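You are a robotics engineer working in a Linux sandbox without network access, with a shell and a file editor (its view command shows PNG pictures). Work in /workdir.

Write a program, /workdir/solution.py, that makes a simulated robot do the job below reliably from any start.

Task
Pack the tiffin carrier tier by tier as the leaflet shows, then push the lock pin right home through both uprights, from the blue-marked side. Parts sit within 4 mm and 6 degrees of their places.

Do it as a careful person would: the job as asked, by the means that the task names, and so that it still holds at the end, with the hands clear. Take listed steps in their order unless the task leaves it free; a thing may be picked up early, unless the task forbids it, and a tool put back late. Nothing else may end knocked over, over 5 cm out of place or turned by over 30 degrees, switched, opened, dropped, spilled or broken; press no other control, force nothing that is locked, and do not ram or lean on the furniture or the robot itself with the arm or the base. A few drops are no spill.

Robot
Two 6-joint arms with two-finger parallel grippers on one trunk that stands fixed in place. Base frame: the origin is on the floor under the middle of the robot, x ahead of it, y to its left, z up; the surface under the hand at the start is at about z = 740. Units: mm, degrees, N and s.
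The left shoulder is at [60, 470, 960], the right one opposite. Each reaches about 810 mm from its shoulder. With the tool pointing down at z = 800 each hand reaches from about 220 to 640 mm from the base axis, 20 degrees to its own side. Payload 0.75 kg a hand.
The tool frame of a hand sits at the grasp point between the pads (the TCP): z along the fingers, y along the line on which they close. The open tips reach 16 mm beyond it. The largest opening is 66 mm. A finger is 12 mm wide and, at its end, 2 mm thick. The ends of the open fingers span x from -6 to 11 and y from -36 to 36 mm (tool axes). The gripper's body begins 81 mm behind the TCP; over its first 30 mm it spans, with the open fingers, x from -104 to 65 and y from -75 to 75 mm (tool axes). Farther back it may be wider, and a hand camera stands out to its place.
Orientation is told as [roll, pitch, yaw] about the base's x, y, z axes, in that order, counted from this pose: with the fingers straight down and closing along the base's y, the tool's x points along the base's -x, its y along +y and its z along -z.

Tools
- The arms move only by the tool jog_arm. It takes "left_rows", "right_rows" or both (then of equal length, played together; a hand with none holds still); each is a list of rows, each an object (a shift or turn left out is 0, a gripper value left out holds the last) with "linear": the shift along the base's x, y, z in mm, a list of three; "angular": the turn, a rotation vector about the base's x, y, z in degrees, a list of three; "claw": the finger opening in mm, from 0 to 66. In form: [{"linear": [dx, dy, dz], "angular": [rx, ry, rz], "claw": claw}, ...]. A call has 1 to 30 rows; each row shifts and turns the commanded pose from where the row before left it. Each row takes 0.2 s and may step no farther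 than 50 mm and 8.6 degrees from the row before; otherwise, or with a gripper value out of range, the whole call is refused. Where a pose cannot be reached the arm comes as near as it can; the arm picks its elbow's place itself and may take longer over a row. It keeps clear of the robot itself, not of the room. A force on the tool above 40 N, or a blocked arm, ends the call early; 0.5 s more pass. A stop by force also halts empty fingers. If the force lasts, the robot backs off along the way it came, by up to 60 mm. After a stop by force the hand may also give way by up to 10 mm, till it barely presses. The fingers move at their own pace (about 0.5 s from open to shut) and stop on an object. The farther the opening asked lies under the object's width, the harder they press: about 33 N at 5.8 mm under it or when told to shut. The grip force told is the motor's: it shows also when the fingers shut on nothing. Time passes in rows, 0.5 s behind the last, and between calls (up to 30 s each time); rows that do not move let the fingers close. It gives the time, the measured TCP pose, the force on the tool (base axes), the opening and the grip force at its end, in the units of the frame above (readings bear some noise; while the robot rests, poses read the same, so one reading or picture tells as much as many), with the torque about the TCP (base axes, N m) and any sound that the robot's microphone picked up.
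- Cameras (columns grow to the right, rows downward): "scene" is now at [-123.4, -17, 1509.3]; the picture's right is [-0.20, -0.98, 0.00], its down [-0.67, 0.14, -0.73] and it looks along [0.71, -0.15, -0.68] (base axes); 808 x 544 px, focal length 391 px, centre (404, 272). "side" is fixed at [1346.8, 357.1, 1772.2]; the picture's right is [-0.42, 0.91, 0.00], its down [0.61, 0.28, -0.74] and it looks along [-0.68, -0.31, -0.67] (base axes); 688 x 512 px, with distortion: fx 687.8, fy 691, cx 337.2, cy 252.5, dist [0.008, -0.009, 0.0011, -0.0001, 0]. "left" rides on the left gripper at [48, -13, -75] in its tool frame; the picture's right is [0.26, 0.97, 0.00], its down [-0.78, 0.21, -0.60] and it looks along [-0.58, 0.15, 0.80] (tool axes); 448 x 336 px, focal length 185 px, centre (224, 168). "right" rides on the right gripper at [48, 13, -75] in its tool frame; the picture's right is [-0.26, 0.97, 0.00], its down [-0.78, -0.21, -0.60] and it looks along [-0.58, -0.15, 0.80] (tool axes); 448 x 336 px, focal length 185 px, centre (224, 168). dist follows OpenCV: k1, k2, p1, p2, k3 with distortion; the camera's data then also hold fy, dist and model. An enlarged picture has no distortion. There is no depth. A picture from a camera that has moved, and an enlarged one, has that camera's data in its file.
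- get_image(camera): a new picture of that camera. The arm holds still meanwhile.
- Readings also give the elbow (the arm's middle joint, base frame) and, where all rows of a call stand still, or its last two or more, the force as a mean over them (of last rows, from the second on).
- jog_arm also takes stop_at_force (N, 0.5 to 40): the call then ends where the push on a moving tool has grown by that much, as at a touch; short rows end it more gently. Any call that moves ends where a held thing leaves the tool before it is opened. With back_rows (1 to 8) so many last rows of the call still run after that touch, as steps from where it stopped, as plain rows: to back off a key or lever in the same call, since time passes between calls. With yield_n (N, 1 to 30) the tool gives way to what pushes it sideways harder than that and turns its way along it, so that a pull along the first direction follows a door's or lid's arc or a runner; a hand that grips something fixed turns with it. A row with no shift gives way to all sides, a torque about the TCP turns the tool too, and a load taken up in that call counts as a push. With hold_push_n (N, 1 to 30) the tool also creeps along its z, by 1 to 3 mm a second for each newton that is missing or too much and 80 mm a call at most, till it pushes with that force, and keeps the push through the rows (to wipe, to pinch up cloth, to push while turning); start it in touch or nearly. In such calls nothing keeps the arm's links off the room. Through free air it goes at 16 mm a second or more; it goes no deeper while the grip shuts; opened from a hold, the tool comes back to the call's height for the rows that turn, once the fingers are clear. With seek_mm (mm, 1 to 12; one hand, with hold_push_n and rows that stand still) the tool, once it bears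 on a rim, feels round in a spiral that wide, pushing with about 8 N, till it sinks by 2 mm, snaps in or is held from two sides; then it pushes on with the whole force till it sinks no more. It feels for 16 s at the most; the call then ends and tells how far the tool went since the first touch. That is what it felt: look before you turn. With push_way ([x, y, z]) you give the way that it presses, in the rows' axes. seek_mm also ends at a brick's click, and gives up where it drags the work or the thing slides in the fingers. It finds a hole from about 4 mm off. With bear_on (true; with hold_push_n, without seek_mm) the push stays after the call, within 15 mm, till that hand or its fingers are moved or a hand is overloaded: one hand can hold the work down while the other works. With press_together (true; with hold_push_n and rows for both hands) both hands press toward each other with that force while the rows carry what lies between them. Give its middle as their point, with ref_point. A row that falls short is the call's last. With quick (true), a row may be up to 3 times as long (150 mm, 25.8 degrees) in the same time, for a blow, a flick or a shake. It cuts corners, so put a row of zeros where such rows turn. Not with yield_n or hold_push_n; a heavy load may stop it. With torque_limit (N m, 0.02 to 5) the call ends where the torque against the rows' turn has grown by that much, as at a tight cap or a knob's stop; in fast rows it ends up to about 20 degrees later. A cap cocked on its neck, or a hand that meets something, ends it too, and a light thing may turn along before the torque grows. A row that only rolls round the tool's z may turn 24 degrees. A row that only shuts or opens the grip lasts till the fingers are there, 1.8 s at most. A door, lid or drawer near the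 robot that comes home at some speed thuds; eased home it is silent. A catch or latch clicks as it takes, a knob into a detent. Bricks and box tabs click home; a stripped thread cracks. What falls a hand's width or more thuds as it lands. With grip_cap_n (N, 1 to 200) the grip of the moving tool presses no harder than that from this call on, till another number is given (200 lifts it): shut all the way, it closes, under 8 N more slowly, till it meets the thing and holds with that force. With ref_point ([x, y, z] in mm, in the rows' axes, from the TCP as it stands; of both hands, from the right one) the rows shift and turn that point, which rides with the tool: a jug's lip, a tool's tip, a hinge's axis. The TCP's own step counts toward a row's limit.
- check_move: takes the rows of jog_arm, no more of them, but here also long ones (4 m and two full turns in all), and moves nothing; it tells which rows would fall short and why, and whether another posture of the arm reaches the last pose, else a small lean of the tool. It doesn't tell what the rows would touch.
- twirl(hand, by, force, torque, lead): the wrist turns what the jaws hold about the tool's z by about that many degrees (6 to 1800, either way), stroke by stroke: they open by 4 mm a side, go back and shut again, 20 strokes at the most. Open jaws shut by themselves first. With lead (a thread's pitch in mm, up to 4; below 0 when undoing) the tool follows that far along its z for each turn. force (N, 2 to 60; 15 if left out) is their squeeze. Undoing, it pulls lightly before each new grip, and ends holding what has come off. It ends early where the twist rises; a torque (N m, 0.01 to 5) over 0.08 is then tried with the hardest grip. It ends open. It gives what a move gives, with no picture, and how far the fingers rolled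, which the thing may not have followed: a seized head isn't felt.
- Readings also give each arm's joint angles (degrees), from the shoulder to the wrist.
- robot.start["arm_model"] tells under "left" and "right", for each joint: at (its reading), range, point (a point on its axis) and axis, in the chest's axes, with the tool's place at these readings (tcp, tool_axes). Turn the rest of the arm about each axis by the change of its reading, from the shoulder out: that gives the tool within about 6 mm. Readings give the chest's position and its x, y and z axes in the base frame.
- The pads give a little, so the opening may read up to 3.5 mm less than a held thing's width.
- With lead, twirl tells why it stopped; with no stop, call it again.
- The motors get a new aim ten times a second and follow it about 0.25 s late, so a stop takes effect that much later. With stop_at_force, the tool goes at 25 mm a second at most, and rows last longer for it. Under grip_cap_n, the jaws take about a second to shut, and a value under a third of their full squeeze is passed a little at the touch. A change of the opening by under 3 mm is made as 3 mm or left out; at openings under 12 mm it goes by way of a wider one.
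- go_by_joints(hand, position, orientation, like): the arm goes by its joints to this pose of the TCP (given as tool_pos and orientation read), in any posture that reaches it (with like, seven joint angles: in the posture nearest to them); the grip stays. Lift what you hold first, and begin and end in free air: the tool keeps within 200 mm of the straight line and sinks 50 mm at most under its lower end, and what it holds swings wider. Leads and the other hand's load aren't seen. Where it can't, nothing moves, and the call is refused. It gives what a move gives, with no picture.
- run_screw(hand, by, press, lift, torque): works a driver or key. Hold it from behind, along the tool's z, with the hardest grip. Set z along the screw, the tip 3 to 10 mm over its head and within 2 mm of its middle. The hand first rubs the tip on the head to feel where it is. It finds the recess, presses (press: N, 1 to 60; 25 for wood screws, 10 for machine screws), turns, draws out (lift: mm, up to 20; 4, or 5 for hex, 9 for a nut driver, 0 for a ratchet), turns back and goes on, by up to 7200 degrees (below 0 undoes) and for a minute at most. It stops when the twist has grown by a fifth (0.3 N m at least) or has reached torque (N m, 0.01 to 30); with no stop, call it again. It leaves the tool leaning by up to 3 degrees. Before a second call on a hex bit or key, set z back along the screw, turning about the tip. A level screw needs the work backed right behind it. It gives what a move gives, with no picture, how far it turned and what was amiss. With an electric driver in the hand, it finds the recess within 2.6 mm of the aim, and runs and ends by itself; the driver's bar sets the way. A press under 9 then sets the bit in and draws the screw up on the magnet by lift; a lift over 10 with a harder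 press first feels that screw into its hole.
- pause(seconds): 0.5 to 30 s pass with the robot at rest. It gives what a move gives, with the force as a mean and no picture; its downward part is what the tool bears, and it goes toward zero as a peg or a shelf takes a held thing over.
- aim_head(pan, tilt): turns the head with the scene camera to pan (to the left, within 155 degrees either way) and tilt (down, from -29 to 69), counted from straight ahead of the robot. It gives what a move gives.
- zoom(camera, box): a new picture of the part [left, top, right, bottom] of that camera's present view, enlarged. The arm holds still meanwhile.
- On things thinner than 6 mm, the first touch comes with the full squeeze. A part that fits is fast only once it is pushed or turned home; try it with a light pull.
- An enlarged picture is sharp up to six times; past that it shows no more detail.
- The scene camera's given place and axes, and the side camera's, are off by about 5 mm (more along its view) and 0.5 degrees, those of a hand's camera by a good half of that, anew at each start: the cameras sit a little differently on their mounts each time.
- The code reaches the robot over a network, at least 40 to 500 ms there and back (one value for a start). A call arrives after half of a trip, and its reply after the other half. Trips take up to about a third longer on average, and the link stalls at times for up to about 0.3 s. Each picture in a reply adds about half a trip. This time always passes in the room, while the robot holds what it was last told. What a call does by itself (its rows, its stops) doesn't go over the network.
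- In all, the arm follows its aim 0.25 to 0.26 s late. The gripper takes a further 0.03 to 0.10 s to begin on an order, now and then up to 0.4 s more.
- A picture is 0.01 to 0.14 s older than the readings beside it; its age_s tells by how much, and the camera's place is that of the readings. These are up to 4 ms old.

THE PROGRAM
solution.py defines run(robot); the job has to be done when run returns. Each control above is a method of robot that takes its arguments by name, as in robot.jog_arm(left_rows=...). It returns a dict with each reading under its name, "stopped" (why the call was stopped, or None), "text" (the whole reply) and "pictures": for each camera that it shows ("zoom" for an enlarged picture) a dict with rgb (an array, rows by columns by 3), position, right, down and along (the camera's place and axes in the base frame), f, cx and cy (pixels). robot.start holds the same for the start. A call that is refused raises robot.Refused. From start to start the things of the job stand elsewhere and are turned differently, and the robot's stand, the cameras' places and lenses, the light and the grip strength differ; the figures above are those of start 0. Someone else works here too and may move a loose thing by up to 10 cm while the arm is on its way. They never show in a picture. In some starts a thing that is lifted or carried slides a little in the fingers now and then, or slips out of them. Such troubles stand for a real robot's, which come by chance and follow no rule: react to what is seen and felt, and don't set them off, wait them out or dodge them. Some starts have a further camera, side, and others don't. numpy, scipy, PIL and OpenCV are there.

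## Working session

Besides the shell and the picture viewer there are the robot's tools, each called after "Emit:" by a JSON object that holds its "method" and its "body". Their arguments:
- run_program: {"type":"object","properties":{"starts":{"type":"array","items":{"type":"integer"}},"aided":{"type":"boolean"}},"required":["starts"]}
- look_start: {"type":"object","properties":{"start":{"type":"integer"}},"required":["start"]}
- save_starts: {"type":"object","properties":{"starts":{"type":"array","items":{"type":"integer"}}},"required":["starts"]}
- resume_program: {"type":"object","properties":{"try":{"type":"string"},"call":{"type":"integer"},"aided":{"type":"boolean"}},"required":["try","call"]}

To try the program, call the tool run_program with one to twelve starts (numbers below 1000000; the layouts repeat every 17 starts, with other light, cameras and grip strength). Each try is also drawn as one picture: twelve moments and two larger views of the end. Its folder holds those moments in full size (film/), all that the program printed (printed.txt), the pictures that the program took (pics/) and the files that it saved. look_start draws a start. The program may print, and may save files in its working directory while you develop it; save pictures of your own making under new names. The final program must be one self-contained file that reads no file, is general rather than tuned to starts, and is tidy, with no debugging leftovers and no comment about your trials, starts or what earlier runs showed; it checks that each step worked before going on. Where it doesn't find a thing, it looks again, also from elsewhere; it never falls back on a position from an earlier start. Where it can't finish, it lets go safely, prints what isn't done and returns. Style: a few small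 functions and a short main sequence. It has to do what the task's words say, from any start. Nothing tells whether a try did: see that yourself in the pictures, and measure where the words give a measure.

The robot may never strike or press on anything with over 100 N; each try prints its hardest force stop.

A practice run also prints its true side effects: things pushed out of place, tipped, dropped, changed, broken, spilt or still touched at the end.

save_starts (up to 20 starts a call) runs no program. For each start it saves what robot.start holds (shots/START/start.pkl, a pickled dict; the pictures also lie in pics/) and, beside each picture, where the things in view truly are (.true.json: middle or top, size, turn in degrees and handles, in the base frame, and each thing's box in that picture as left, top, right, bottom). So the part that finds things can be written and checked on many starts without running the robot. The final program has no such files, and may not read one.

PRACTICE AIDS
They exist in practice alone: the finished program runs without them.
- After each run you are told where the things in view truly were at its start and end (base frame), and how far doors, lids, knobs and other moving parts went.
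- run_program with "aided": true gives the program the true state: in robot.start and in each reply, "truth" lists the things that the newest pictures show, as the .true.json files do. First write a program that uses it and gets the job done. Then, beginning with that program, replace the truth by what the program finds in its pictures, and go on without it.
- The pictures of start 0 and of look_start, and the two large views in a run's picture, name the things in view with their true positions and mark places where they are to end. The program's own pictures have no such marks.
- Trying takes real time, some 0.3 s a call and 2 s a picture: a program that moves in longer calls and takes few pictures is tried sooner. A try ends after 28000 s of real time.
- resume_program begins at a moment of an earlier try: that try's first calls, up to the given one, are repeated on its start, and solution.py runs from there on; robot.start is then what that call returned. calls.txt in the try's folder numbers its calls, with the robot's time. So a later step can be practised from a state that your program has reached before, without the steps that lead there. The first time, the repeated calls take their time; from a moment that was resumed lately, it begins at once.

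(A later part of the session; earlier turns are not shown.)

```bash
cd /workdir && cat src/b_vision.py
```

```text
# --------------------------------------------------------------------- vision

Fit = namedtuple('Fit', 'pose score count weight pull')
CHANNELS = np.float32([[1 / 3, 1 / 3, 1 / 3], [0.9, -0.9, 0], [0.45, 0.45, -0.9]]).T
RANDOM = np.random.default_rng(0)


def camera_pose(data):
    left, _, right = np.linalg.svd(np.c_[data['right'], data['down'], data['along']])
    out = pose(*data['position'])
    out[:3, :3] = left @ right
    return out


class Picture:
    """A picture with its contrast-normalised gradients. Points are given in the camera's frame."""

    def __init__(self, data):
        self.rgb = np.asarray(data['rgb'], np.float32)
        self.focal, self.centre = data['f'], np.array([data['cx'], data['cy']])
        self.size = np.array(self.rgb.shape[1::-1])
        image = cv2.GaussianBlur(self.rgb, (0, 0), 1.0) @ CHANNELS
        level = 8 * (cv2.GaussianBlur(image[..., 0], (0, 0), 5) + 0.3 * image[..., 0].mean() + 1)[..., None]
        self.gradient = cv2.Sobel(image, -1, 1, 0) / level, cv2.Sobel(image, -1, 0, 1) / level
        self.pyramid = []

    def project(self, points):
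        return points[..., :2] / np.maximum(points[..., 2:], 1) * self.focal + self.centre

    def colours(self, points):
        pixels = (self.project(points) - 0.5).astype(np.float32)
        return cv2.remap(self.rgb, pixels, None, cv2.INTER_LINEAR, borderMode=cv2.BORDER_REPLICATE)

    def across(self, frame, points, tangents):
        """The pixels of edge samples and the edge normals there."""
        pixels = self.project(apply(frame, points))
        along = self.project(apply(frame, points + 0.1 * tangents)) - pixels
        return pixels, along[:, ::-1] * (-1, 1) / (norm(along, axis=1, keepdims=True) + 1e-9)

    def edge_map(self, level):
        """Edge evidence in eight directions, at the size halved so many times."""
        if not self.pyramid:
            angles = np.arange(8, dtype=np.float32) * np.pi / 8
            slopes = np.dstack([norm(self.gradient[0] * np.cos(a) + self.gradient[1] * np.sin(a), axis=2)
                                for a in angles])
            top = slopes.max(2, keepdims=True)
            evidence = (slopes / (top + 1e-6)) ** 8 * top ** 2 / (top ** 2 + 0.025 ** 2)
            for _ in range(5):
                near, far = (cv2.GaussianBlur(evidence, (0, 0), blur) for blur in (1.2, 4))
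                self.pyramid.append(near - 0.6 * far)
                evidence = cv2.pyrDown(evidence)
        return self.pyramid[level]

    def nearest_edges(self, pixels, normals, reach):
        """How far along each normal an edge lies, and how well it agrees (0 to 1)."""
        steps = np.arange(-int(2.5 * reach + 2), int(2.5 * reach + 2) + 1)
        slope = 0
        for aside in (-2, 0, 2):
            row = pixels + aside * normals[:, ::-1] * (1, -1) - 0.5
            grid = (row[:, None] + steps[:, None] * normals[:, None]).astype(np.float32)
            for gradient, part in zip(self.gradient, normals.T):
                slope = slope + cv2.remap(gradient, grid, None, cv2.INTER_LINEAR) * part[:, None, None] / 3
        slope = norm(slope, axis=2)
        before, here, after = slope[:, :-2], slope[:, 1:-1], slope[:, 2:]
        offset = steps[1:-1] + np.clip(0.5 * (before - after) / (before - 2 * here + after - 1e-9), -0.5, 0.5)
        weight = (here >= before) * (here > after) * here ** 2 / (here ** 2 + 0.02 ** 2)
        weight *= np.exp(-0.5 * (offset / reach) ** 2)
        best = np.arange(len(pixels)), weight.argmax(1)
        return offset[best], weight[best]


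def visible(picture, shape, frame, blockers):
    """The samples of a shape that show in the picture; blockers are pairs of shape and pose."""
    points = shape.edges(position(inv(frame)))
    seen = apply(frame, points)
    pixels = picture.project(seen)
    shown = np.flatnonzero((seen[:, 2] > 15) & (pixels > 3).all(1) & (pixels < picture.size - 3).all(1))
    for blocker, place in blockers:
        rays = seen[shown] / norm(seen[shown], axis=1, keepdims=True)
        if (norm(np.cross(rays, position(place)), axis=1) < blocker.size).any():
            shown = shown[~blocker.hides(apply(inv(place), seen[shown]), position(inv(place)))]
    return points[shown], shape.tangents[shown]


def search(picture, points, tangents, start, spread):
    """Cross-entropy search, coarse to fine, for the pose at which the samples lie on edges."""
    root = np.linalg.cholesky(spread)
    some = RANDOM.permutation(len(points))[:160]
    points, tangents = points[some], tangents[some]
    moved = picture.project(apply(start @ poses(root.T), points)) - picture.project(apply(start, points))
    coarsest = int(np.clip(np.log2(np.sqrt((moved ** 2).sum((0, 2)).mean()) / 3.5), 0, 4))
    mean, cov = np.zeros(6), np.eye(6)
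    for level in np.repeat(np.arange(coarsest, -1, -1), 3):
        normals = picture.across(start @ pose(*root @ mean), points, tangents)[1]
        direction = np.round(np.arctan2(normals[:, 1], normals[:, 0]) * 8 / np.pi).astype(int) % 8
        tries = RANDOM.multivariate_normal(mean, cov, 600)
        edges = picture.edge_map(level)
        pixels = picture.project(apply(start @ poses(tries @ root.T), points)) / 2 ** level
        pixels = np.clip(pixels, 0, np.array(edges.shape[1::-1]) - 1).astype(int)
        score = edges[pixels[..., 1], pixels[..., 0], direction].mean(1)
        best = tries[np.argsort(0.005 * abs(score.max()) * (tries ** 2).sum(1) - score)[:30]]
        mean, cov = best.mean(0), 1.6 * np.cov(best.T) + 0.05 * cov
    return start @ pose(*root @ mean)


def refine(picture, points, tangents, frame, start, spread):
    """Gauss-Newton steps on the distances to the nearest edges."""
    for reach in (3, 2.5, 2, 1.5, 1.5, 1.5):
        pixels, normals = picture.across(frame, points, tangents)
        offset, weight = picture.nearest_edges(pixels, normals, reach)
        nudged = picture.project(apply(frame @ poses(0.01 * np.eye(6)), points))
        slope = ((nudged - pixels) * normals).sum(2) / 0.01
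        scale = picture.focal / apply(frame, points)[:, 2]
        trust = weight * min(0.2, 30 / len(points)) / (0.5 ** 2 + (0.15 * scale) ** 2)
        fit = Fit(frame, weight.mean(), len(points), slope * trust @ slope.T, slope * trust @ offset)
        frame = frame @ pose(*solve(fit.weight + inv(spread), fit.pull - solve(spread, twist(start, frame))))
    return fit


def fit_shape(picture, shape, start, spread, blockers, solid=True):
    """The better of a fit from the expected pose and one from a search around it."""
    def samples(frame):
        return visible(picture, shape, frame, blockers + [(shape, frame)] * solid)

    best = Fit(start, 0, 0, None, None)
    expected = samples(start)
    if len(expected[0]) >= 25:
        for frame in (start, search(picture, *expected, start, spread)):
            shown = samples(frame)
            if len(shown[0]) >= 25:
                best = max(best, refine(picture, *shown, frame, start, spread), key=lambda fit: fit.score)
    return best


class TableView:
    """The overview picture, seen from straight above."""

    PITCH = 3.0
    GRID = np.dstack(np.meshgrid(np.arange(190, 961, PITCH), np.arange(-690, 691, PITCH), indexing='ij'))

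    def __init__(self, picture, camera):
        self.picture, self.camera = picture, camera
        middle = (abs(self.GRID - (490, 0)) < (200, 500)).all(2)
        self.wood = np.median(self.logarithms(0)[middle], axis=0)

    def points(self, height):
        return apply(inv(self.camera), np.dstack([self.GRID, np.full(self.GRID.shape[:2], TABLE + height)]))

    def logarithms(self, height):
        return np.log(self.picture.colours(self.points(height)) + 8)

    def colours(self, height):
        red, green, blue = np.moveaxis(self.logarithms(height) - self.wood, 2, 0)
        return np.dstack([(red + green + blue) / 3, red - green, blue - green])

    def likeness(self, colour, height):
        slack = (0.25, 0.09, 0.12) if colour == PALE else (0.6, 0.2, 0.25)
        return np.exp(-0.5 * (((self.colours(height) - colour) / slack) ** 2).sum(2))

    def blobs(self, kind, raised=0):
        """Places with a patch of the kind's colour and size, the likeliest first."""
        radius, height = kind.blob
        like = self.likeness(kind.colour, height + raised)
        near, far = (cv2.GaussianBlur(like, (0, 0), share * radius / self.PITCH) for share in (0.7, 1.3))
        score = near - far
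        peaks = (score == cv2.dilate(score, np.ones((7, 7)))) & (score > 0.015) & (self.GRID[..., 0] < 800)
        for place in self.GRID[peaks][np.argsort(-score[peaks])]:
            for _ in range(3):
                weight = (like > 0.3) * (norm(self.GRID - place, axis=2) < 1.5 * radius) + 1e-9 * near
                place = np.average(self.GRID, axis=(0, 1), weights=weight)
            yield place

    def covered(self, part):
        """The grid points that a part hides."""
        back = inv(part.pose()) @ self.camera
        points = apply(back, self.points(0))
        close = norm(points, axis=2) < 2 * part.shape.size
        mask = np.zeros(close.shape, np.uint8)
        mask[close] = part.shape.hides(points[close], position(back))
        return cv2.dilate(mask, np.ones((7, 7))) > 0

    def room(self, lifted):
        """For each grid point, how far the bare table would reach around it without that part."""
        colours = cv2.medianBlur(self.colours(0).astype(np.float32), 3)
        bare = (abs(colours - (-0.1, 0, -0.06)) < (0.7, 0.11, 0.2)).all(2) | self.covered(lifted)
        bare = np.pad(cv2.medianBlur(bare.astype(np.uint8), 5), 1)
        return cv2.distanceTransform(bare, cv2.DIST_L2, 5)[1:-1, 1:-1] * self.PITCH

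    def fences(self, parts):
        """Points on walls around the big pale things that are not parts, such as the leaflet."""
        pale = (self.likeness(PALE, 0) > 0.2).astype(np.uint8)
        for operation, width in ((cv2.MORPH_CLOSE, 7), (cv2.MORPH_OPEN, 25)):
            pale = cv2.morphologyEx(pale, operation, cv2.getStructuringElement(cv2.MORPH_ELLIPSE, (width, width)))
        outline = self.GRID[pale > cv2.erode(pale, np.ones((3, 3)))][::4]
        for part in parts:
            outline = outline[norm(outline - position(part.pose())[:2], axis=1) > 95]
        return np.array([(*place, TABLE + z) for place in outline for z in range(20, 261, 30)]).reshape(-1, 3)


# ----------------------------------------------------------------- estimation

class Belief:
    """A Kalman filter over small corrections, six numbers to a key."""

    def __init__(self):
        self.slots, self.mean, self.cov = {}, np.zeros(0), np.zeros((0, 0))

    def __getitem__(self, key):
        return self.mean[self.slots[key]]

    def reset(self, key, spread):
        if key not in self.slots:
            self.slots[key] = slice(len(self.mean), len(self.mean) + 6)
            self.mean, self.cov = np.pad(self.mean, (0, 6)), np.pad(self.cov, (0, 6))
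        self.drift(key, spread, keep=0)

    def drift(self, key, spread, keep=1.0):
        slot = self.slots[key]
        self.mean[slot] *= keep
        self.cov[slot] *= keep
        self.cov[:, slot] *= keep
        self.cov[slot, slot] += np.diag(np.square(spread))

    def slope(self, predict, keys):
        """How the predicted pose changes with each number of the state."""
        middle, slope = predict(), np.zeros((6, len(self.mean)))
        for key in set(keys):
            for i in range(self.slots[key].start, self.slots[key].stop):
                self.mean[i] += 0.01
                slope[:, i] = twist(middle, predict()) / 0.01
                self.mean[i] -= 0.01
        return slope

    def spread(self, predict, keys):
        slope = self.slope(predict, keys)
        return slope @ self.cov @ slope.T

    def update(self, predict, keys, fit, floor):
        """Take in a fit of the predicted pose, which is never trusted beyond the floor."""
        damping = inv(np.eye(6) + fit.weight * np.square(floor))
        weight, pull = damping @ fit.weight, damping @ fit.pull
        prior = self.mean.copy()
        for _ in range(2):
            slope = self.slope(predict, keys)
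            gain = self.cov @ slope.T @ inv(np.eye(6) + weight @ slope @ self.cov @ slope.T)
            miss = slope @ (self.mean - prior) - twist(fit.pose, predict())
            self.mean = prior + gain @ (weight @ miss + pull)
        self.cov = self.cov - gain @ weight @ slope @ self.cov
        self.cov = (self.cov + self.cov.T) / 2


class Part:
    """A part on the table (no holder), in a hand, or packed on another part."""

    def __init__(self, kind, belief):
        self.kind, self.shape, self.belief = kind, kind.shape, belief
        self.holder, self.anchor = None, np.eye(4)

    def set(self, frame, spread, holder=None):
        self.holder = holder
        self.anchor = inv(holder.pose()) @ frame if holder else frame
        self.belief.reset(self, spread)

    def pose(self):
        frame = self.anchor @ pose(*self.belief[self])
        return self.holder.pose() @ frame if self.holder else frame

    def keys(self):
        return [self] + (self.holder.keys() if self.holder else [])
```

```bash
cd /workdir && cat src/c_arm.py src/d_cell.py
```

```text
# ----------------------------------------------------------- arms and cameras

UPPER_ARM, FOREARM, WRIST = np.array([59.55, 0, 300]), 300.0, 199.7
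FRICTION = np.array([0.33, 0.7, 0.45, 0.15, 0.15, 0.35])
FLEX = np.array([1.2, 1.2, 1.2, 0.3, 0.3, 0.3])


def links(shoulder, joints):
    """The frames of the upper arm, forearm and wrist, and of the tool."""
    upper = pose(*shoulder, rz=joints[0]) @ pose(ry=joints[1])
    fore = upper @ pose(*UPPER_ARM, ry=joints[2] - 90)
    wrist = fore @ pose(FOREARM, rx=joints[3]) @ pose(ry=joints[4])
    return upper, fore, wrist, wrist @ pose(rx=joints[5]) @ pose(WRIST, ry=90)


def joints_for(shoulder, tools):
    """The joint angles for one tool pose or many; not a number where out of reach."""
    x, y, z = np.moveaxis(tools[..., :3, 3] - WRIST * tools[..., :3, 2] - shoulder, -1, 0)
    upper = norm(UPPER_ARM)
    with np.errstate(invalid='ignore'):
        bend = np.arccos((x * x + y * y + z * z - upper ** 2 - FOREARM ** 2) / (2 * upper * FOREARM))
    rise = np.arctan2(z, np.hypot(x, y)) + np.arctan2(FOREARM * np.sin(bend), upper + FOREARM * np.cos(bend))
    swing, pitch, kink = np.arctan2(y, x), bend - rise, np.arctan2(UPPER_ARM[0], UPPER_ARM[2])
    fore = Rotation.from_euler('ZY', np.nan_to_num(np.stack([swing, pitch], -1)).reshape(-1, 2)).as_matrix()
    hand = np.swapaxes(fore.reshape(tools[..., :3, :3].shape), -1, -2) @ tools[..., :3, :3]
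    return np.degrees(np.stack([swing, np.pi / 2 - kink - rise, bend + kink,
                                np.arctan2(hand[..., 1, 2], -hand[..., 2, 2]),
                                np.arccos(np.clip(hand[..., 0, 2], -1, 1)),
                                np.arctan2(hand[..., 0, 1], -hand[..., 0, 0])], -1))


def strain(joints, reserve=1.0):
    """How awkward a posture is; infinite near the joints' limits, a stretched elbow or a straight wrist."""
    low = np.array([-120, -80, 20, -110, 12, -173]) + reserve * np.array([0, 0, 14, 20, 10, 8])
    high = np.array([120, 68, 160, 110, 124, 173]) - reserve * np.array([0, 3, 10, 20, 6, 8])
    _, _, elbow, fore, _, roll = np.moveaxis(joints, -1, 0)
    cost = (np.maximum(60 - elbow, 0) / 15) ** 2 + (fore / 45) ** 2 + (roll / 160) ** 4
    return np.where(((joints > low) & (joints < high)).all(-1), cost, np.inf)


class Camera:
    """The head camera, or the one that rides on an arm."""

    def __init__(self, name, data, belief, arm=None):
        self.name, self.belief, self.arm = name, belief, arm
        self.lens = Picture(data)
        self.mount = inv(arm.reading) @ camera_pose(data) if arm else camera_pose(data)
        belief.reset(self, (2, 2, 3, 0.25, 0.25, 0.25) if arm else (4, 4, 7, 0.4, 0.4, 0.4))

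    def pose(self):
        frame = self.mount @ pose(*self.belief[self])
        return self.arm.pose() @ frame if self.arm else frame

    def keys(self):
        return [self] + (self.arm.keys() if self.arm else [])

    def zoom(self, robot, low, high):
        """An enlarged picture that covers this box of pixels as far as it is in view."""
        size = self.lens.size
        low, high = np.clip(low, 0, size), np.clip(high, 0, size)
        half = size / 2 * np.clip(((high - low) / size).max(), 1 / 6, 0.99)
        middle = np.clip((low + high) / 2, half, size - half)
        box = np.r_[middle - half, middle + half].round(2).tolist()
        data = robot.zoom(camera=self.name, box=box)['pictures']['zoom']
        if self.arm:
            self.arm.note(camera_pose(data) @ inv(self.mount))
        return Picture(data)


class Arm:
    """An arm that is aimed past its sag and friction. Its poses are true ones, as far as they are known."""

    def __init__(self, hand, robot, belief):
        self.hand, self.robot, self.belief = hand, robot, belief
        self.side = 1 if hand == 'left' else -1
        self.shoulder = np.array(robot.start['chest position']) + (60, 470 * self.side, 0)
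        self.base, self.offsets, self.flex = self.keys()
        belief.reset(self.base, (4, 4, 4, 0.4, 0.4, 0.4))
        belief.reset(self.offsets, (0.6, 0.6, 0.7, 2.2, 2.2, 2.2))
        belief.reset(self.flex, FLEX)
        self.read(robot.start)
        self.restart()
        self.camera = Camera(hand, robot.start['pictures'][hand], belief, self)
        self.calibrated = False

    def keys(self):
        return [(self.hand, name) for name in ('base', 'offsets', 'flex')]

    def read(self, reply):
        tool = pose(*reply[self.hand + '_tool_pos'])
        tool[:3, :3] = Rotation.from_euler('xyz', reply[self.hand + '_orientation'], degrees=True).as_matrix()
        self.note(tool @ DOWN)
        self.opening = reply[self.hand + '_grip_width']

    def note(self, reading):
        self.reading = reading
        slack = np.linspace(0, 1.5, 4)[:, None] * (self.shoulder - position(reading)) / 700
        options = joints_for(self.shoulder, poses(np.pad(slack, ((0, 0), (0, 3)))) @ reading)
        self.joints = options[np.isfinite(options).all(1).argmax()]

    def restart(self):
        """Take the robot's command to be the one that holds the arm where it is."""
        self.aim = links(self.shoulder, self.joints - self.sag(self.joints))[-1]
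        self.way, self.trim = np.zeros(6), np.zeros(6)

    def sag(self, joints):
        upper, fore, wrist, tool = (frame[:3, :3] for frame in links(self.shoulder, joints))
        upper_load, fore_load, tool_load = np.cross([upper @ UPPER_ARM / 300, fore[:, 0], tool[:, 2]], (0, 0, -1))
        return np.array([0, upper[:, 1] @ (0.9 * upper_load + 0.62 * fore_load + 0.2 * tool_load),
                         fore[:, 1] @ (0.55 * fore_load + 0.2 * tool_load),
                         0.5 * fore[:, 0] @ tool_load, 0.35 * wrist[:, 1] @ tool_load, 0])

    def stand(self):
        return pose(*self.shoulder) @ pose(*self.belief[self.base])

    def pose_at(self, joints):
        return self.stand() @ links(np.zeros(3), joints + self.belief[self.offsets])[-1] @ pose(*self.belief[self.flex])

    def pose(self):
        return self.pose_at(self.joints)

    def joints_at(self, tools):
        tools = inv(self.stand()) @ tools @ inv(pose(*self.belief[self.flex]))
        return joints_for(np.zeros(3), tools) - self.belief[self.offsets]

    def strain(self, tools, reserve=1.0):
        return strain(self.joints_at(tools), reserve)

    def shape(self, fingers_only=False):
        return hand_shape(round(self.opening), fingers_only)

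    def send(self, rows):
        for first in range(0, len(rows), 30):
            reply = self.robot.jog_arm(**{self.hand + '_rows': rows[first:first + 30]})
            self.read(reply)
            if reply['stopped'] or 'short by' in reply['text']:
                self.read(self.robot.pause(seconds=0.5))
                self.restart()
                raise Trouble('the %s arm was stopped: %s' % (self.hand, reply['stopped'] or 'out of reach'))

    def follow(self, path, free=True):
        """Go through these postures, one to a row. In free air, learn from what is missed."""
        rows, last, start = [], self.joints, self.joints
        for joints in path:
            moved = abs(joints - last) > 0.06
            self.way, last = np.where(moved, np.sign(joints - last), self.way), np.where(moved, joints, last)
            aim = links(self.shoulder, joints - self.sag(joints) + FRICTION * self.way + self.trim)[-1]
            step = (twist(self.aim, aim).reshape(2, 3) @ self.aim[:3, :3].T)
            count = int(max(norm(step, axis=1) / (48, 8.3))) + 1
            rows += [{'linear': (step[0] / count).tolist(), 'angular': (step[1] / count).tolist()}] * count
            self.aim = aim
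        self.send(rows)
        if free:
            self.trim = np.clip(self.trim + 0.6 * (path[-1] - self.joints), -2, 2)
        keep = np.exp(-norm(self.joints - start) / 60)
        self.belief.drift(self.flex, FLEX * np.sqrt(1 - keep ** 2), keep)

    def move(self, goal, step=10, free=True):
        """Take the tool straight to a pose."""
        path = self.joints_at(between(self.pose(), goal, step))
        if np.isinf(strain(path[-1], reserve=0)) or not np.isfinite(path).all():
            raise Trouble('the %s arm cannot reach that far' % self.hand)
        self.follow(path, free)

    def miss(self, goal, points=np.zeros((1, 3))):
        """How far these points of the tool frame are from where the goal would have them."""
        return norm(apply(self.pose(), points) - apply(goal, points), axis=1).max()

    def settle(self, goal, points=np.zeros((1, 3)), tolerance=1.0, step=10):
        for _ in range(4):
            if self.miss(goal, points) > tolerance:
                self.move(goal, step)

    def claw(self, opening):
        self.send([{'claw': float(opening)}, {}, {}])


def joint_path(stops):
    """Postures a row apart through the stops, slowing down before each."""
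    path = []
    for start, end in zip(stops, stops[1:]):
        count = int(1.4 * (abs(end - start) / (3.5, 3, 4, 6, 6, 7)).max()) + 1
        path += [end + (start - end) * left ** 1.4 for left in np.linspace(1, 0, count + 1)[1:]]
    return path


# -------------------------------------------------------------------- looking

GOOD_FIT = 0.45
FIT_FLOOR = np.array([0.25, 0.25, 0.25, 0.15, 0.15, 0.15])
FLAT = np.array([1, 1, 0.02, 0.01, 0.01, 1])


def slack(part, amount):
    """The spread of a part that may have shifted; the frame stays flat on the table."""
    return amount * (FLAT if part.kind is FRAME and not part.holder else np.ones(6))


class Cell:
    """The robot and all that it knows about the table."""

    def __init__(self, robot):
        self.robot, self.belief = robot, Belief()
        self.arms = [Arm(hand, robot, self.belief) for hand in ('left', 'right')]
        robot.aim_head(pan=0, tilt=50)
        self.head = Camera('scene', robot.get_image(camera='scene')['pictures']['scene'], self.belief)
        self.parts, self.fences, self.view = [], np.zeros((0, 3)), None

    def all(self, kind):
        return [part for part in self.parts if part.kind is kind]

    def packed(self, kind):
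        return [part for part in self.all(kind) if isinstance(part.holder, Part)]

    def held(self):
        return next((part for part in self.parts if part.holder in self.arms), None)

    def blockers(self, camera, part=None):
        shapes = [(other.shape, other.pose()) for other in self.parts if other is not part]
        shapes += [(arm.shape(arm is camera.arm), arm.pose()) for arm in self.arms]
        return [(shape, inv(camera.pose()) @ place) for shape, place in shapes]

    def relation(self, camera, part):
        """The part's pose before the camera, and the keys that it depends on."""
        return lambda: inv(camera.pose()) @ part.pose(), camera.keys() + part.keys()

    def spread(self, camera, part):
        return self.belief.spread(*self.relation(camera, part)) + np.diag(np.square(2 * FIT_FLOOR))

    def picture(self, camera, parts):
        """An enlarged picture of wherever these parts may be."""
        pixels = []
        for part in parts:
            root = np.linalg.cholesky(self.spread(camera, part))
            frames = inv(camera.pose()) @ part.pose() @ poses(2.5 * np.r_[root.T, -root.T])
            pixels.append(camera.lens.project(apply(frames, part.shape.corners)).reshape(-1, 2))
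        pixels = np.vstack(pixels)
        return camera.zoom(self.robot, pixels.min(0) - 4, pixels.max(0) + 4)

    def fit(self, camera, picture, part, wider=0):
        spread = self.spread(camera, part) + np.diag(np.square(slack(part, wider)))
        return fit_shape(picture, part.shape, inv(camera.pose()) @ part.pose(), spread, self.blockers(camera, part))

    def measure(self, camera, picture, part):
        """Update a part from a picture: True if it is seen, False if it is not there, None if hidden."""
        predict, keys = self.relation(camera, part)
        fit = self.fit(camera, picture, part)
        if fit.count < 40:
            return None
        if fit.score < GOOD_FIT + 0.1:
            other = self.fit(camera, picture, part, wider=6)
            fit = other if other.score > fit.score + 0.08 else fit
        if fit.score < GOOD_FIT:
            return False
        change = twist(predict(), fit.pose)
        if change @ solve(self.spread(camera, part), change) > 30:
            self.belief.drift(part, slack(part, 6))
        self.belief.update(predict, keys, fit, FIT_FLOOR)
        return True

    def look(self, camera, *parts):
        picture = self.picture(camera, parts)
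        return [self.measure(camera, picture, part) for part in parts]

    def expect(self, arm, *parts):
        """Measure parts with a hand's camera and the head's; each has to show in one of them."""
        for part, *seen in zip(parts, self.look(arm.camera, *parts), self.look(self.head, *parts)):
            if not any(seen):
                raise Trouble('the %s is not where it was expected' % part.kind.name)

    def calibrate(self, arm):
        """Find how a hand's camera sits, from its picture of the fingertips."""
        def predict():
            return inv(arm.camera.pose()) @ arm.pose()

        pixels = arm.camera.lens.project(apply(predict(), arm.shape(True).points))
        picture = arm.camera.zoom(self.robot, pixels.min(0) - 15, pixels.max(0) + 15)
        spread = self.belief.spread(predict, [arm.camera])
        fit = fit_shape(picture, arm.shape(True), predict(), spread, [], solid=False)
        if fit.score > 0.7:
            self.belief.update(predict, [arm.camera], fit, FIT_FLOOR)
            arm.calibrated = True

    def find(self, kind, place, raised=0):
        """Try to find a part of this kind about that place, turned any way."""
        part = Part(kind, self.belief)
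        turn = 90 / len(kind.headings) if len(kind.headings) > 1 else 0.1
        spread = (15, 15, 0.5, 0.15, 0.15, turn) if kind is FRAME else (12, 12, 5, 6, 6, 1.5 * turn)
        z = TABLE + {'frame': 0, 'lock pin': 20}.get(kind.name, 5) + raised
        starts = [pose(*place, z, rz=angle) for angle in kind.headings]
        fits = []
        part.set(starts[0], spread)
        middle = apply(inv(self.head.pose()), np.array([(*place, z + 0.4 * kind.shape.corners[:, 2].max())]))[0]
        pixel, half = self.head.lens.project(middle), (kind.shape.size + 40) * self.head.lens.focal / middle[2]
        picture = self.head.zoom(self.robot, pixel - half * 0.8, pixel + half * 0.8)
        for start in starts:
            part.set(start, spread)
            fits.append(self.fit(self.head, picture, part))
        start, fit = max(zip(starts, fits), key=lambda pair: pair[1].score)
        if fit.score < GOOD_FIT + 0.05:
            return None
        part.set(start, spread)
        self.belief.update(*self.relation(self.head, part), fit, FIT_FLOOR)
        if kind is FRAME:
            self.face_blue(part, picture)
        return part

    def face_blue(self, frame, picture):
        """Turn the frame's axes so that +x is the blue-marked side."""
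        band = np.array([list(product([UPRIGHT_X], range(-6, 7, 2), range(140, 155, 2)))], float)
        blues = []
        for angle in (0, 180):
            colours = picture.colours(apply(inv(self.head.pose()) @ frame.pose() @ pose(rz=angle), band))[0]
            blues.append(np.log((colours[:, 2] + 8) / (colours[:, 0] + 8)).mean())
        if blues[1] > blues[0]:
            frame.set(frame.pose() @ pose(rz=180), (3, 3, 0.5, 0.15, 0.15, 2))
            self.measure(self.head, picture, frame)

    def survey(self):
        """Check the parts that lie on the table, and search for those that are missing."""
        for part in [part for part in self.parts if not part.holder]:
            self.belief.drift(part, slack(part, 2))
            if self.look(self.head, part) == [False]:
                self.parts.remove(part)
        self.view = TableView(Picture(self.robot.get_image(camera='scene')['pictures']['scene']), self.head.pose())
        for kind in KINDS:
            tried = 0
            for place in self.view.blobs(kind):
                if len(self.all(kind)) == kind.count or tried == kind.count + 4:
                    break
                if all(norm(place - position(p.pose())[:2]) > p.kind.blob[0] + 12 for p in self.parts):
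                    tried += 1
                    self.parts += filter(None, [self.find(kind, place)])
        self.view = TableView(self.view.picture, self.head.pose())
        self.fences = self.view.fences(self.parts)
```

```bash
cd /workdir && cat src/e_task.py dev/hook.py
```

```text
# ------------------------------------------------------------------- planning

# A seat is a pose on a holder (None is the table). The pauses are distances on the way in.
Seat = namedtuple('Seat', 'holder place pauses cost')
Plan = namedtuple('Plan', 'cost arm part grip seat')
BACK_OFF, LIFT = 75, 25


def seat_pose(seat, part, distance=0):
    place = seat.holder.pose() @ seat.place if seat.holder else seat.place
    return place @ (pose(x=-distance) if part.kind is PIN and seat.holder else pose(z=distance))


def obstacles(cell, part=None):
    """Points on all things but this part and what is packed on it."""
    others = [other for other in cell.parts if part not in other.keys()]
    return np.vstack([cell.fences] + [apply(other.pose(), other.shape.points) for other in others])


def clearance(arm, tool, opening, points):
    """The room that the gripper and forearm have from the points and the boards."""
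    hand = hand_shape(round(opening))
    near = apply(inv(tool), points)
    near = near[(abs(near - (-25, 0, -110)) < (115, 100, 150)).all(1)]
    _, fore, _, _ = links(arm.shoulder, np.nan_to_num(arm.joints_at(tool)))
    along = apply(inv(fore), points)
    along[:, 0] -= np.clip(along[:, 0], 0, FOREARM)
    return min(hand.distance(near), norm(along, axis=1).min(initial=np.inf) - 40,
               apply(tool, hand.corners)[:, 2].min() - TABLE - 9)


def crowding(arm, tools, opening, points):
    """A cost for too little room at these tool poses."""
    room = min(clearance(arm, tool, opening, points) for tool in tools)
    return np.inf if room < 1.5 else (max(10 - room, 0) / 4) ** 2


def choose(cell, parts, seats):
    """The least awkward way to take one of the parts to one of the seats, or None."""
    options = []
    for part, arm in product(parts, cell.arms):
        in_hand = part.holder in cell.arms
        if not seats or in_hand and part.holder is not arm:
            continue
        grips, costs = zip(*([(inv(part.pose()) @ arm.pose(), 0)] if in_hand else part.kind.grips))
        grips, costs, reserve = np.array(grips), np.array(costs, float), 0.4 if in_hand else 1.0
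        if not in_hand:
            taken = part.pose() @ grips
            costs += np.maximum(arm.strain(taken), arm.strain(pose(z=LIFT) @ taken))
            costs += 0.2 * arm.strain(taken @ pose(z=-BACK_OFF))
        ends = [np.array([seat_pose(seat, part, seat.pauses[0] * share) for seat in seats]) for share in (0, 1)]
        totals = costs[:, None] + [seat.cost for seat in seats]
        usable = np.isfinite(costs)
        if usable.any():
            totals[usable] += sum(arm.strain(end @ grips[usable, None], reserve) for end in ends) / 2
        options += [Plan(totals[g, s], arm, part, grips[g], seats[s]) for g, s in np.argwhere(np.isfinite(totals))]
    best, known = None, {}
    points = {part: obstacles(cell, part) for part in parts}
    for plan in sorted(options, key=lambda plan: plan.cost)[:6000]:
        if best and plan.cost > best.cost - 0.1:
            break
        cost, arm, part, grip, seat = plan
        key = arm, part, grip.tobytes()
        if key not in known:
            way = [part.pose() @ grip @ pose(z=-back) for back in (0, 30, BACK_OFF)]
            known[key] = 0 if part.holder is arm else crowding(arm, way, part.kind.width + 16, points[part])
        cost += known[key]
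        if cost < (best.cost if best else np.inf):
            way = [seat_pose(seat, part, distance) @ grip for distance in np.linspace(0, seat.pauses[0], 5)]
            way += [way[0] @ pose(z=-back) for back in (30, BACK_OFF)]
            cost += crowding(arm, way, part.kind.width + 7, points[part])
        if cost < (best.cost if best else np.inf):
            best = plan._replace(cost=cost)
    return best


def table_seats(cell, part, cost):
    """Free places on the bare table, with any heading, the cheapest first."""
    radius = norm(part.shape.corners[:, :2], axis=1).max()
    room = cell.view.room(part)[::4, ::4]
    others = obstacles(cell, part)[:, :2]
    seats = []
    for place, free in zip(TableView.GRID[::4, ::4][room > radius + 3], room[room > radius + 3]):
        gap = min(free, norm(others - place, axis=1).min(initial=np.inf) - 8) - radius
        if gap > 3:
            for angle in range(-180, 180, 15):
                frame = pose(*place, TABLE, rz=angle)
                seats.append(Seat(None, frame, (LIFT,), cost(frame) + (max(20 - gap, 0) / 10) ** 2))
    seats.sort(key=lambda seat: seat.cost)
    return seats[:100] + seats[100::len(seats) // 600 + 1]


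def frame_cost(cell, frame):
    """How hard packing is with the frame here: both arms have to reach it, the right one its blue side."""
    left, right = (norm(position(frame)[:2] - arm.shoulder[:2]) for arm in cell.arms)
    turned = abs((heading(frame) + 115 + 180) % 360 - 180)
    return (max(left - 570, 0) / 20) ** 2 + (max(right - 540, 0) / 25) ** 2 + (max(turned - 15, 0) / 12) ** 2


def spare_cost(cell, frame):
    """How poor a place is for setting a part down to take it anew."""
    reach = min(norm(position(frame)[:2] - arm.shoulder[:2]) for arm in cell.arms)
    return ((reach - 420) / 60) ** 2


# --------------------------------------------------------------------- moving

def raised(arm, tool, height):
    """The posture with the tool moved up so high, drawn in towards the shoulder as far as need be."""
    inward = np.r_[arm.shoulder[:2] - position(tool)[:2], 0]
    for share in (0, 0.02, 0.04, 0.06, 0.09, 0.12, 0.16, 0.2, 0.25, -0.1, -0.2):
        joints = arm.joints_at(pose(*share * inward) @ pose(z=max(height - tool[2, 3], 0)) @ tool)
        if np.isfinite(strain(joints, reserve=0.3)):
            return joints
    return arm.joints_at(tool)


def way_clear(cell, arm, path, opening, points):
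    part = cell.held()
    load = inv(arm.pose()) @ part.pose() if part and part.holder is arm else None
    room = np.inf
    for joints in path:
        tool = arm.pose_at(joints)
        room = min(room, clearance(arm, tool, opening, points))
        if load is not None:
            near = apply(inv(tool @ load), points)
            room = min(room, part.shape.distance(near[norm(near, axis=1) < part.shape.size + 25]))
    return room


def travel(cell, arm, goal, opening=None):
    """Go to a tool pose in an arch over all things, with the other arm parked."""
    end = arm.joints_at(goal)
    if np.isinf(strain(end, reserve=0)):
        raise Trouble('the %s arm cannot reach that far' % arm.hand)
    part = cell.held()
    points = obstacles(cell, part if part and part.holder is arm else None)
    widest = max(opening or 0, arm.opening)
    best, most = None, -np.inf
    for height in (TABLE + 140, TABLE + 190, TABLE + 240, TABLE + 280, TABLE + 320)[0 if cell.parts else -1:]:
        path = joint_path([arm.joints, raised(arm, arm.pose(), height), raised(arm, goal, height), end])
        room = way_clear(cell, arm, path, widest, points)
        if room > most + 2:
            best, most = path, room
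        if room > 20:
            break
    arm.follow(best)
    if opening:
        arm.claw(opening)


def park(cell, arm):
    """Take an arm aside, out of the head camera's view of the table."""
    goal = pose(210, 600 * arm.side, TABLE + 350, rz=40 * arm.side) @ pose(ry=-10) @ DOWN
    if arm.miss(goal) > 40:
        travel(cell, arm, goal)


def pick(cell, arm, part, grip):
    for other in cell.arms:
        if other is not arm:
            park(cell, other)
    travel(cell, arm, part.pose() @ grip @ pose(z=-BACK_OFF), opening=part.kind.width + 16)
    if not arm.calibrated:
        cell.calibrate(arm)
    for back in (35, 0):
        cell.belief.drift(part, slack(part, 0.3))
        if cell.look(arm.camera, part) != [True]:
            raise Trouble('the %s is not under the hand' % part.kind.name)
        arm.settle(part.pose() @ grip @ pose(z=-back), tolerance=1.5, step=8)
    arm.claw(0)
    part.set(part.pose(), (2, 2, 2, 2, 2, 2), holder=arm)
    arm.move(pose(z=LIFT) @ arm.pose(), step=5)
    check_hold(cell, arm, part)


def check_hold(cell, arm, part):
    cell.belief.drift(part, (0.5, 0.5, 0.5, 1.5, 1.5, 1.5))
    if not -4 < arm.opening - part.kind.width < 3 or cell.look(arm.camera, part) != [True]:
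        raise Trouble('the %s is not held well' % part.kind.name)


def landmarks(cell, seat):
    """The parts against which a seat is measured."""
    if not seat.holder:
        return []
    tiers = [part for kind in (GREEN, YELLOW, RED) for part in cell.packed(kind)]
    return cell.all(FRAME) + tiers[-1:]


def line_up(cell, arm, part, seat, distance, tolerance):
    """Bring the held part to a point on its way in, looking until it is there."""
    marks = landmarks(cell, seat)
    for look in range(4):
        load = inv(arm.pose()) @ part.pose()
        goal, points = seat_pose(seat, part, distance) @ inv(load), apply(load, part.shape.corners[::7])
        if look and arm.miss(goal, points) < 1.3 * tolerance:
            return
        arm.settle(goal, points, tolerance)
        cell.belief.drift(part, (0.2, 0.2, 0.2, 0.4, 0.4, 0.4))
        for mark in marks[:1]:
            cell.belief.drift(mark, slack(mark, 0.5))
        cell.expect(arm, *marks, part)


def let_go(cell, arm, part, holder=None):
    arm.claw(part.kind.width + 7)
    part.set(part.pose(), (2, 2, 2, 2, 2, 2), holder)
    arm.move(arm.pose() @ pose(z=-20), step=4)
    arm.claw(part.kind.width + 20)
    arm.move(arm.pose() @ pose(z=20 - BACK_OFF))


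def put(cell, arm, part, seat):
    travel(cell, arm, seat_pose(seat, part, seat.pauses[0]) @ inv(part.pose()) @ arm.pose())
    check_hold(cell, arm, part)
    for distance in seat.pauses:
        line_up(cell, arm, part, seat, distance, 1.2 if seat.holder else 2.5)
    arm.move(seat_pose(seat, part, -0.5) @ inv(part.pose()) @ arm.pose(), step=2.5, free=False)
    let_go(cell, arm, part, seat.holder)
    if part.kind is FRAME:
        part.set(pose(*position(part.pose())[:2], TABLE, rz=heading(part.pose())), (4, 4, 0.5, 0.15, 0.15, 3))
    marks = landmarks(cell, seat)
    for mark in marks[:1]:
        cell.belief.drift(mark, slack(mark, 1.5))
    cell.expect(arm, *[mark for mark in marks if mark is not part], part)


# ------------------------------------------------------------------- the task

TIER_Z = {GREEN.name: 3.0, YELLOW.name: 47.0, RED.name: 91.0, LID.name: 135.0}
LEAFLET = (GREEN, RICE, YELLOW, POT, RED, CURRY, LID, PIN)


def seats_for(cell, kind):
    """The places that are still free for this kind of part."""
    frame = cell.all(FRAME)[0]
    if kind is PIN:
        place = pose(UPRIGHT_X + 1.5 + PIN_HEAD, 0, HOLE_Z, rz=180)
        return [Seat(frame, place, (178, 161, 144, 105, 60, 23, 8), 0)]
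    if kind.name in TIER_Z:
        holder, z = frame, TIER_Z[kind.name]
        places = [pose(z=z, rz=angle) for angle in range(0, 360, 15 if kind is LID else 180)]
    else:
        holder = cell.packed(LEAFLET[[k.name for k in LEAFLET].index(kind.name) - 1])[0]
        z = TIER_Z[holder.kind.name] + FLOOR_Z
        places = [pose(rz=angle) @ pose(0, BOX_KNOB_Y + 0.1, FLOOR_Z) for angle in (0, 180)]
        if kind is POT:
            places = [pose(x, y, FLOOR_Z, rz=angle)
                      for x, y, angle in product((24.3, -24.3), (24.3, -24.3), range(0, 360, 15))]
    taken = [position(inv(holder.pose()) @ part.pose()) for part in cell.packed(kind)]
    entry = UPRIGHT_TOP + 12 - z
    pauses = (entry, entry - 32, 14) if kind.width == GREEN.width else (entry, 56, 22)[entry < 70:]
    return [Seat(holder, place, pauses, 0) for place in places if all(norm(position(place) - p) > 20 for p in taken)]


def seated(part, seat):
    off = twist(seat_pose(seat, part), part.pose())
    if part.kind is PIN:
        return abs(off[0]) < 2.5 and norm(off[1:3]) < 4 and norm(off[4:]) < 2.5
    turned = abs(off[5]) if len(part.kind.headings) > 1 else 0
    return norm(off[:2]) < 3.3 and abs(off[2]) < 2.5 and norm(off[3:5]) < 3 and turned < 5


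def transfer(cell, parts, seats):
    """Take one of the parts to one of the seats; gives the plan, or None if there is no way."""
    plan = choose(cell, parts, seats)
    if plan and plan.part.holder is not plan.arm:
        pick(cell, plan.arm, plan.part, plan.grip)
        plan = choose(cell, [plan.part], seats)
    if plan:
        put(cell, plan.arm, plan.part, plan.seat)
    return plan


def set_aside(cell, parts):
    """Put one of the parts on a free spot from where it is easy to take."""
    for part in parts:
        if transfer(cell, [part], table_seats(cell, part, lambda frame: spare_cost(cell, frame))):
            return
    raise Trouble('no way to move the %s' % parts[0].kind.name)


def place_frame(cell):
    """Move the empty frame, if that makes it clearly easier to reach. True when it can stay."""
    frame = cell.all(FRAME)[0]
    seats = table_seats(cell, frame, lambda place: frame_cost(cell, place))
    now = np.inf if frame.holder else frame_cost(cell, frame.pose())
    return not transfer(cell, [frame], [seat for seat in seats if seat.cost < now - 4])


def pack_one(cell, kind):
    held = cell.held()
    parts = [held] if held else [part for part in cell.all(kind) if not part.holder]
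    if not parts:
        raise Trouble('no %s is in sight' % kind.name)
    plan = parts[0].kind is kind and transfer(cell, parts, seats_for(cell, kind))
    if not plan:
        set_aside(cell, [cell.held()] if cell.held() else parts)
    elif not seated(plan.part, plan.seat):
        plan.part.set(plan.part.pose(), (1, 1, 1, 1, 1, 1))
        raise Trouble('the %s is not seated' % kind.name)


def regroup(cell):
    """Take the arms aside and look over the table."""
    held = cell.held()
    if held:
        try:
            check_hold(cell, held.holder, held)
        except Trouble:
            held.holder.claw(held.kind.width + 10)
            cell.parts.remove(held)
    for arm in cell.arms:
        park(cell, arm)
    cell.survey()


def persist(cell, done, step, tries):
    """Repeat a step until it is done, looking anew after any trouble."""
    for _ in range(tries):
        try:
            if done():
                return
            step()
        except Trouble as trouble:
            print('Looking again:', trouble)
            regroup(cell)
    if not done():
        raise Trouble('out of tries')


def run(robot):
    cell = Cell(robot)
    regroup(cell)
    for _ in range(4):
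        try:
            if place_frame(cell):
                break
        except Trouble as trouble:
            print('Looking again:', trouble)
        regroup(cell)
    for kind in LEAFLET:
        persist(cell, lambda: len(cell.packed(kind)) == kind.count, lambda: pack_one(cell, kind), kind.count + 4)
    for arm in cell.arms:
        park(cell, arm)


# ---- development logging
import time as _time, traceback as _tb, pickle as _pk, builtins as _bi
np.set_printoptions(precision=1,suppress=True,linewidth=220)
_L=open('log.txt','w'); _S=dict(n=0,truth={},pic=None,t=0,data=None,cell=None,fits=[],draw=[])
def _log(*a): _bi.print('%3d %4.0f'%(_S['n'],_S['t']),*a,file=_L,flush=True)
def print(*a): _log('PRINT',*a); _bi.print(_S['n'],*a)
_N={'frame':'tiffin frame','lid':'tiffin lid'}
def _true(part):
    T=part.pose(); k=part.kind; c=T@np.r_[{'frame':(0,0,89.5),'lid':(0,0,13),'rice box':(0,3.1,17),'curry box':(0,3.1,17),'chutney pot':(0,0,17),'lock pin':(78,0,0)}.get(k.name,(0,0,24)),1]
    ts=_S['truth'].get(_N.get(k.name,k.name))
    if not ts: return 'at %s h%.0f l%.0f'%(position(T),heading(T),lean(T))
    t=min(ts,key=lambda t:norm(t['centre']-c[:3])); m=180 if 'tier' in k.name else 360
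    return 'err %s h%.1f l%.1f/%d'%(c[:3]-t['centre'],((heading(T)-t['yaw']+m/2)%m-m/2)*(len(k.headings)>1),lean(T),t['tilt'])
def _flush():
    if _S['data'] is None: return
    im=_S['data']['rgb'].astype(float); im=np.ascontiguousarray((np.clip(im/max(np.percentile(im,98),1),0,1)**.8*255).astype(np.uint8))
    if _S['draw']:
        for u,ok in _S['draw']:
            for p in u-.5: cv2.circle(im,tuple(int(v) for v in np.round(p*16)),14,(255,0,255) if ok else (0,255,255),-1,cv2.LINE_AA,4)
        cv2.putText(im,str(_S['pic']),(4,18),0,.6,(255,255,0),2); cv2.imwrite('o%04d.jpg'%_S['pic'],im[...,::-1],[1,80])
    _S['draw']=[]; _S['data']=None
class _Robot:
    def __init__(s,r): s.r=r; s.start=r.start; s.Refused=r.Refused
    def __getattr__(s,name):
        def f(**k):
            r=getattr(s.r,name)(**k); _S['n']+=1; _S['t']=r.get('t',_S['t'])
            if r.get('truth'):
                d={}
                for t in r['truth']: d.setdefault(t['name'],[]).append(t)
                _S['truth'].update(d)
            if r['pictures'] and name in('zoom','get_image'):
                _flush(); _S['data']=list(r['pictures'].values())[0]; _S['pic']=_S['n']
            if name=='jog_arm':
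                ex=[l for l in r['text'].split('\n') if not l.startswith(('left_','right_','chest','head','t:','left j','right j','taken'))]
                if ex: _log('TEXT',ex)
                h='left' if 'left_rows' in k else 'right'; _S['F']=r[h+'_force']
            return r
        return f
def _wrap(obj,name,before=None,after=None):
    f=obj[name] if isinstance(obj,dict) else getattr(obj,name)
    def g(*a,**k):
        if before: before(*a,**k)
        r=f(*a,**k)
        if after: after(r,*a,**k)
        return r
    obj.__setitem__(name,g) if isinstance(obj,dict) else setattr(obj,name,g)
_G=globals()
_fs=fit_shape
def fit_shape(picture,shape,start,spread,blockers,solid=True):
    r=_fs(picture,shape,start,spread,blockers,solid)
    _S['fits'].append((r,picture,shape,start,spread,blockers,solid)); return r
def _show(tag,ok,part=None,camera=None):
    F=_S['fits']; _S['fits']=[]
    if not F: return
    r,pic,shape,start,spread,blockers,solid=max(F,key=lambda f:f[0].score)
    P,_=visible(pic,shape,r.pose,blockers+[(shape,r.pose)]*solid); _S['draw'].append((pic.project(apply(r.pose,P)),ok))
    _log('  ',tag,ok,'sc',' '.join('%.2f'%f[0].score for f in F),'n',r.count,'d',twist(start,r.pose),'sd',np.sqrt(np.diag(spread)),_true(part) if part else '')
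    names={id(k.shape):k.name for k in KINDS}
    _REC.append(dict(pic=_S['pic'],tag=tag,ok=ok,kind=names.get(id(shape)),start=start,spread=spread,pose=r.pose,score=r.score,blockers=[(names.get(id(s)) or s.tag,T) for s,T in blockers],truth=dict(_S['truth']),cam=camera.pose() if camera else None,f=pic.focal,c=pic.centre))
_REC=[]
_hs=hand_shape
def hand_shape(o,f=False):
    s=_hs(o,f); s.tag=(o,f); return s
_wrap(Cell,'measure',after=lambda r,s,c,p,part:_show('%s/%s'%(c.name,part.kind.name),r,part,c))
_wrap(Cell,'find',after=lambda r,s,kind,place,**k:_show('find %s %s'%(kind.name,place),bool(r),r,s.head))
_wrap(Cell,'calibrate',after=lambda r,s,arm:_show('fingers',arm.calibrated))
_wrap(Cell,'__init__',after=lambda r,s,robot:_S.update(cell=s))
_wrap(Arm,'follow',after=lambda r,s,path,free=True:_log(' move',s.hand,len(path),'to',position(s.pose()),'miss',position(s.pose())-position(s.pose_at(path[-1])),twist(s.pose_at(path[-1]),s.pose())[3:],'q',s.joints.round(),'F',_S['F']))
_wrap(Arm,'claw',after=lambda r,s,o:_log(' claw',o,s.opening))
_wrap(_G,'choose',after=lambda p,cell,parts,seats:_log('PLAN',parts[0].kind.name,len(seats),p and ('%.1f'%p.cost,p.arm.hand,'lean %.0f'%(180-lean(p.grip)),position(p.part.pose()),position(seat_pose(p.seat,p.part)),'%.0f'%heading(seat_pose(p.seat,p.part)),'%.1f'%p.seat.cost)))
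_wrap(_G,'way_clear',after=lambda r,*a:_log('  room %.0f'%r))
_wrap(_G,'seated',after=lambda r,part,seat:_log('SEATED',part.kind.name,r,twist(seat_pose(seat,part),part.pose()),'TRUE',[(t['centre'],t['yaw'],t['tilt'],t['foot_top_z']) for n in ('tiffin frame',_N.get(part.kind.name,part.kind.name)) for t in _S['truth'].get(n,[]) if norm(t['centre'][:2]-position(part.pose())[:2])<90]))
for _n in('pick','put','let_go','regroup','park','line_up'): _wrap(_G,_n,before=lambda *a,_n=_n,**k:_log(_n.upper(),*[x.kind.name if isinstance(x,Part) else x for x in a if isinstance(x,(Part,int,float))]))
_run=run
def run(robot):
    t0=_time.time(); c0=_time.process_time()
    try: _run(_Robot(robot))
    except BaseException:
        _log(_tb.format_exc()); _bi.print(_tb.format_exc()[-400:])
    _flush(); _pk.dump(_REC,open('rec.pkl','wb')); _log('END real %.0f cpu %.0f'%(_time.time()-t0,_time.process_time()-c0))
```

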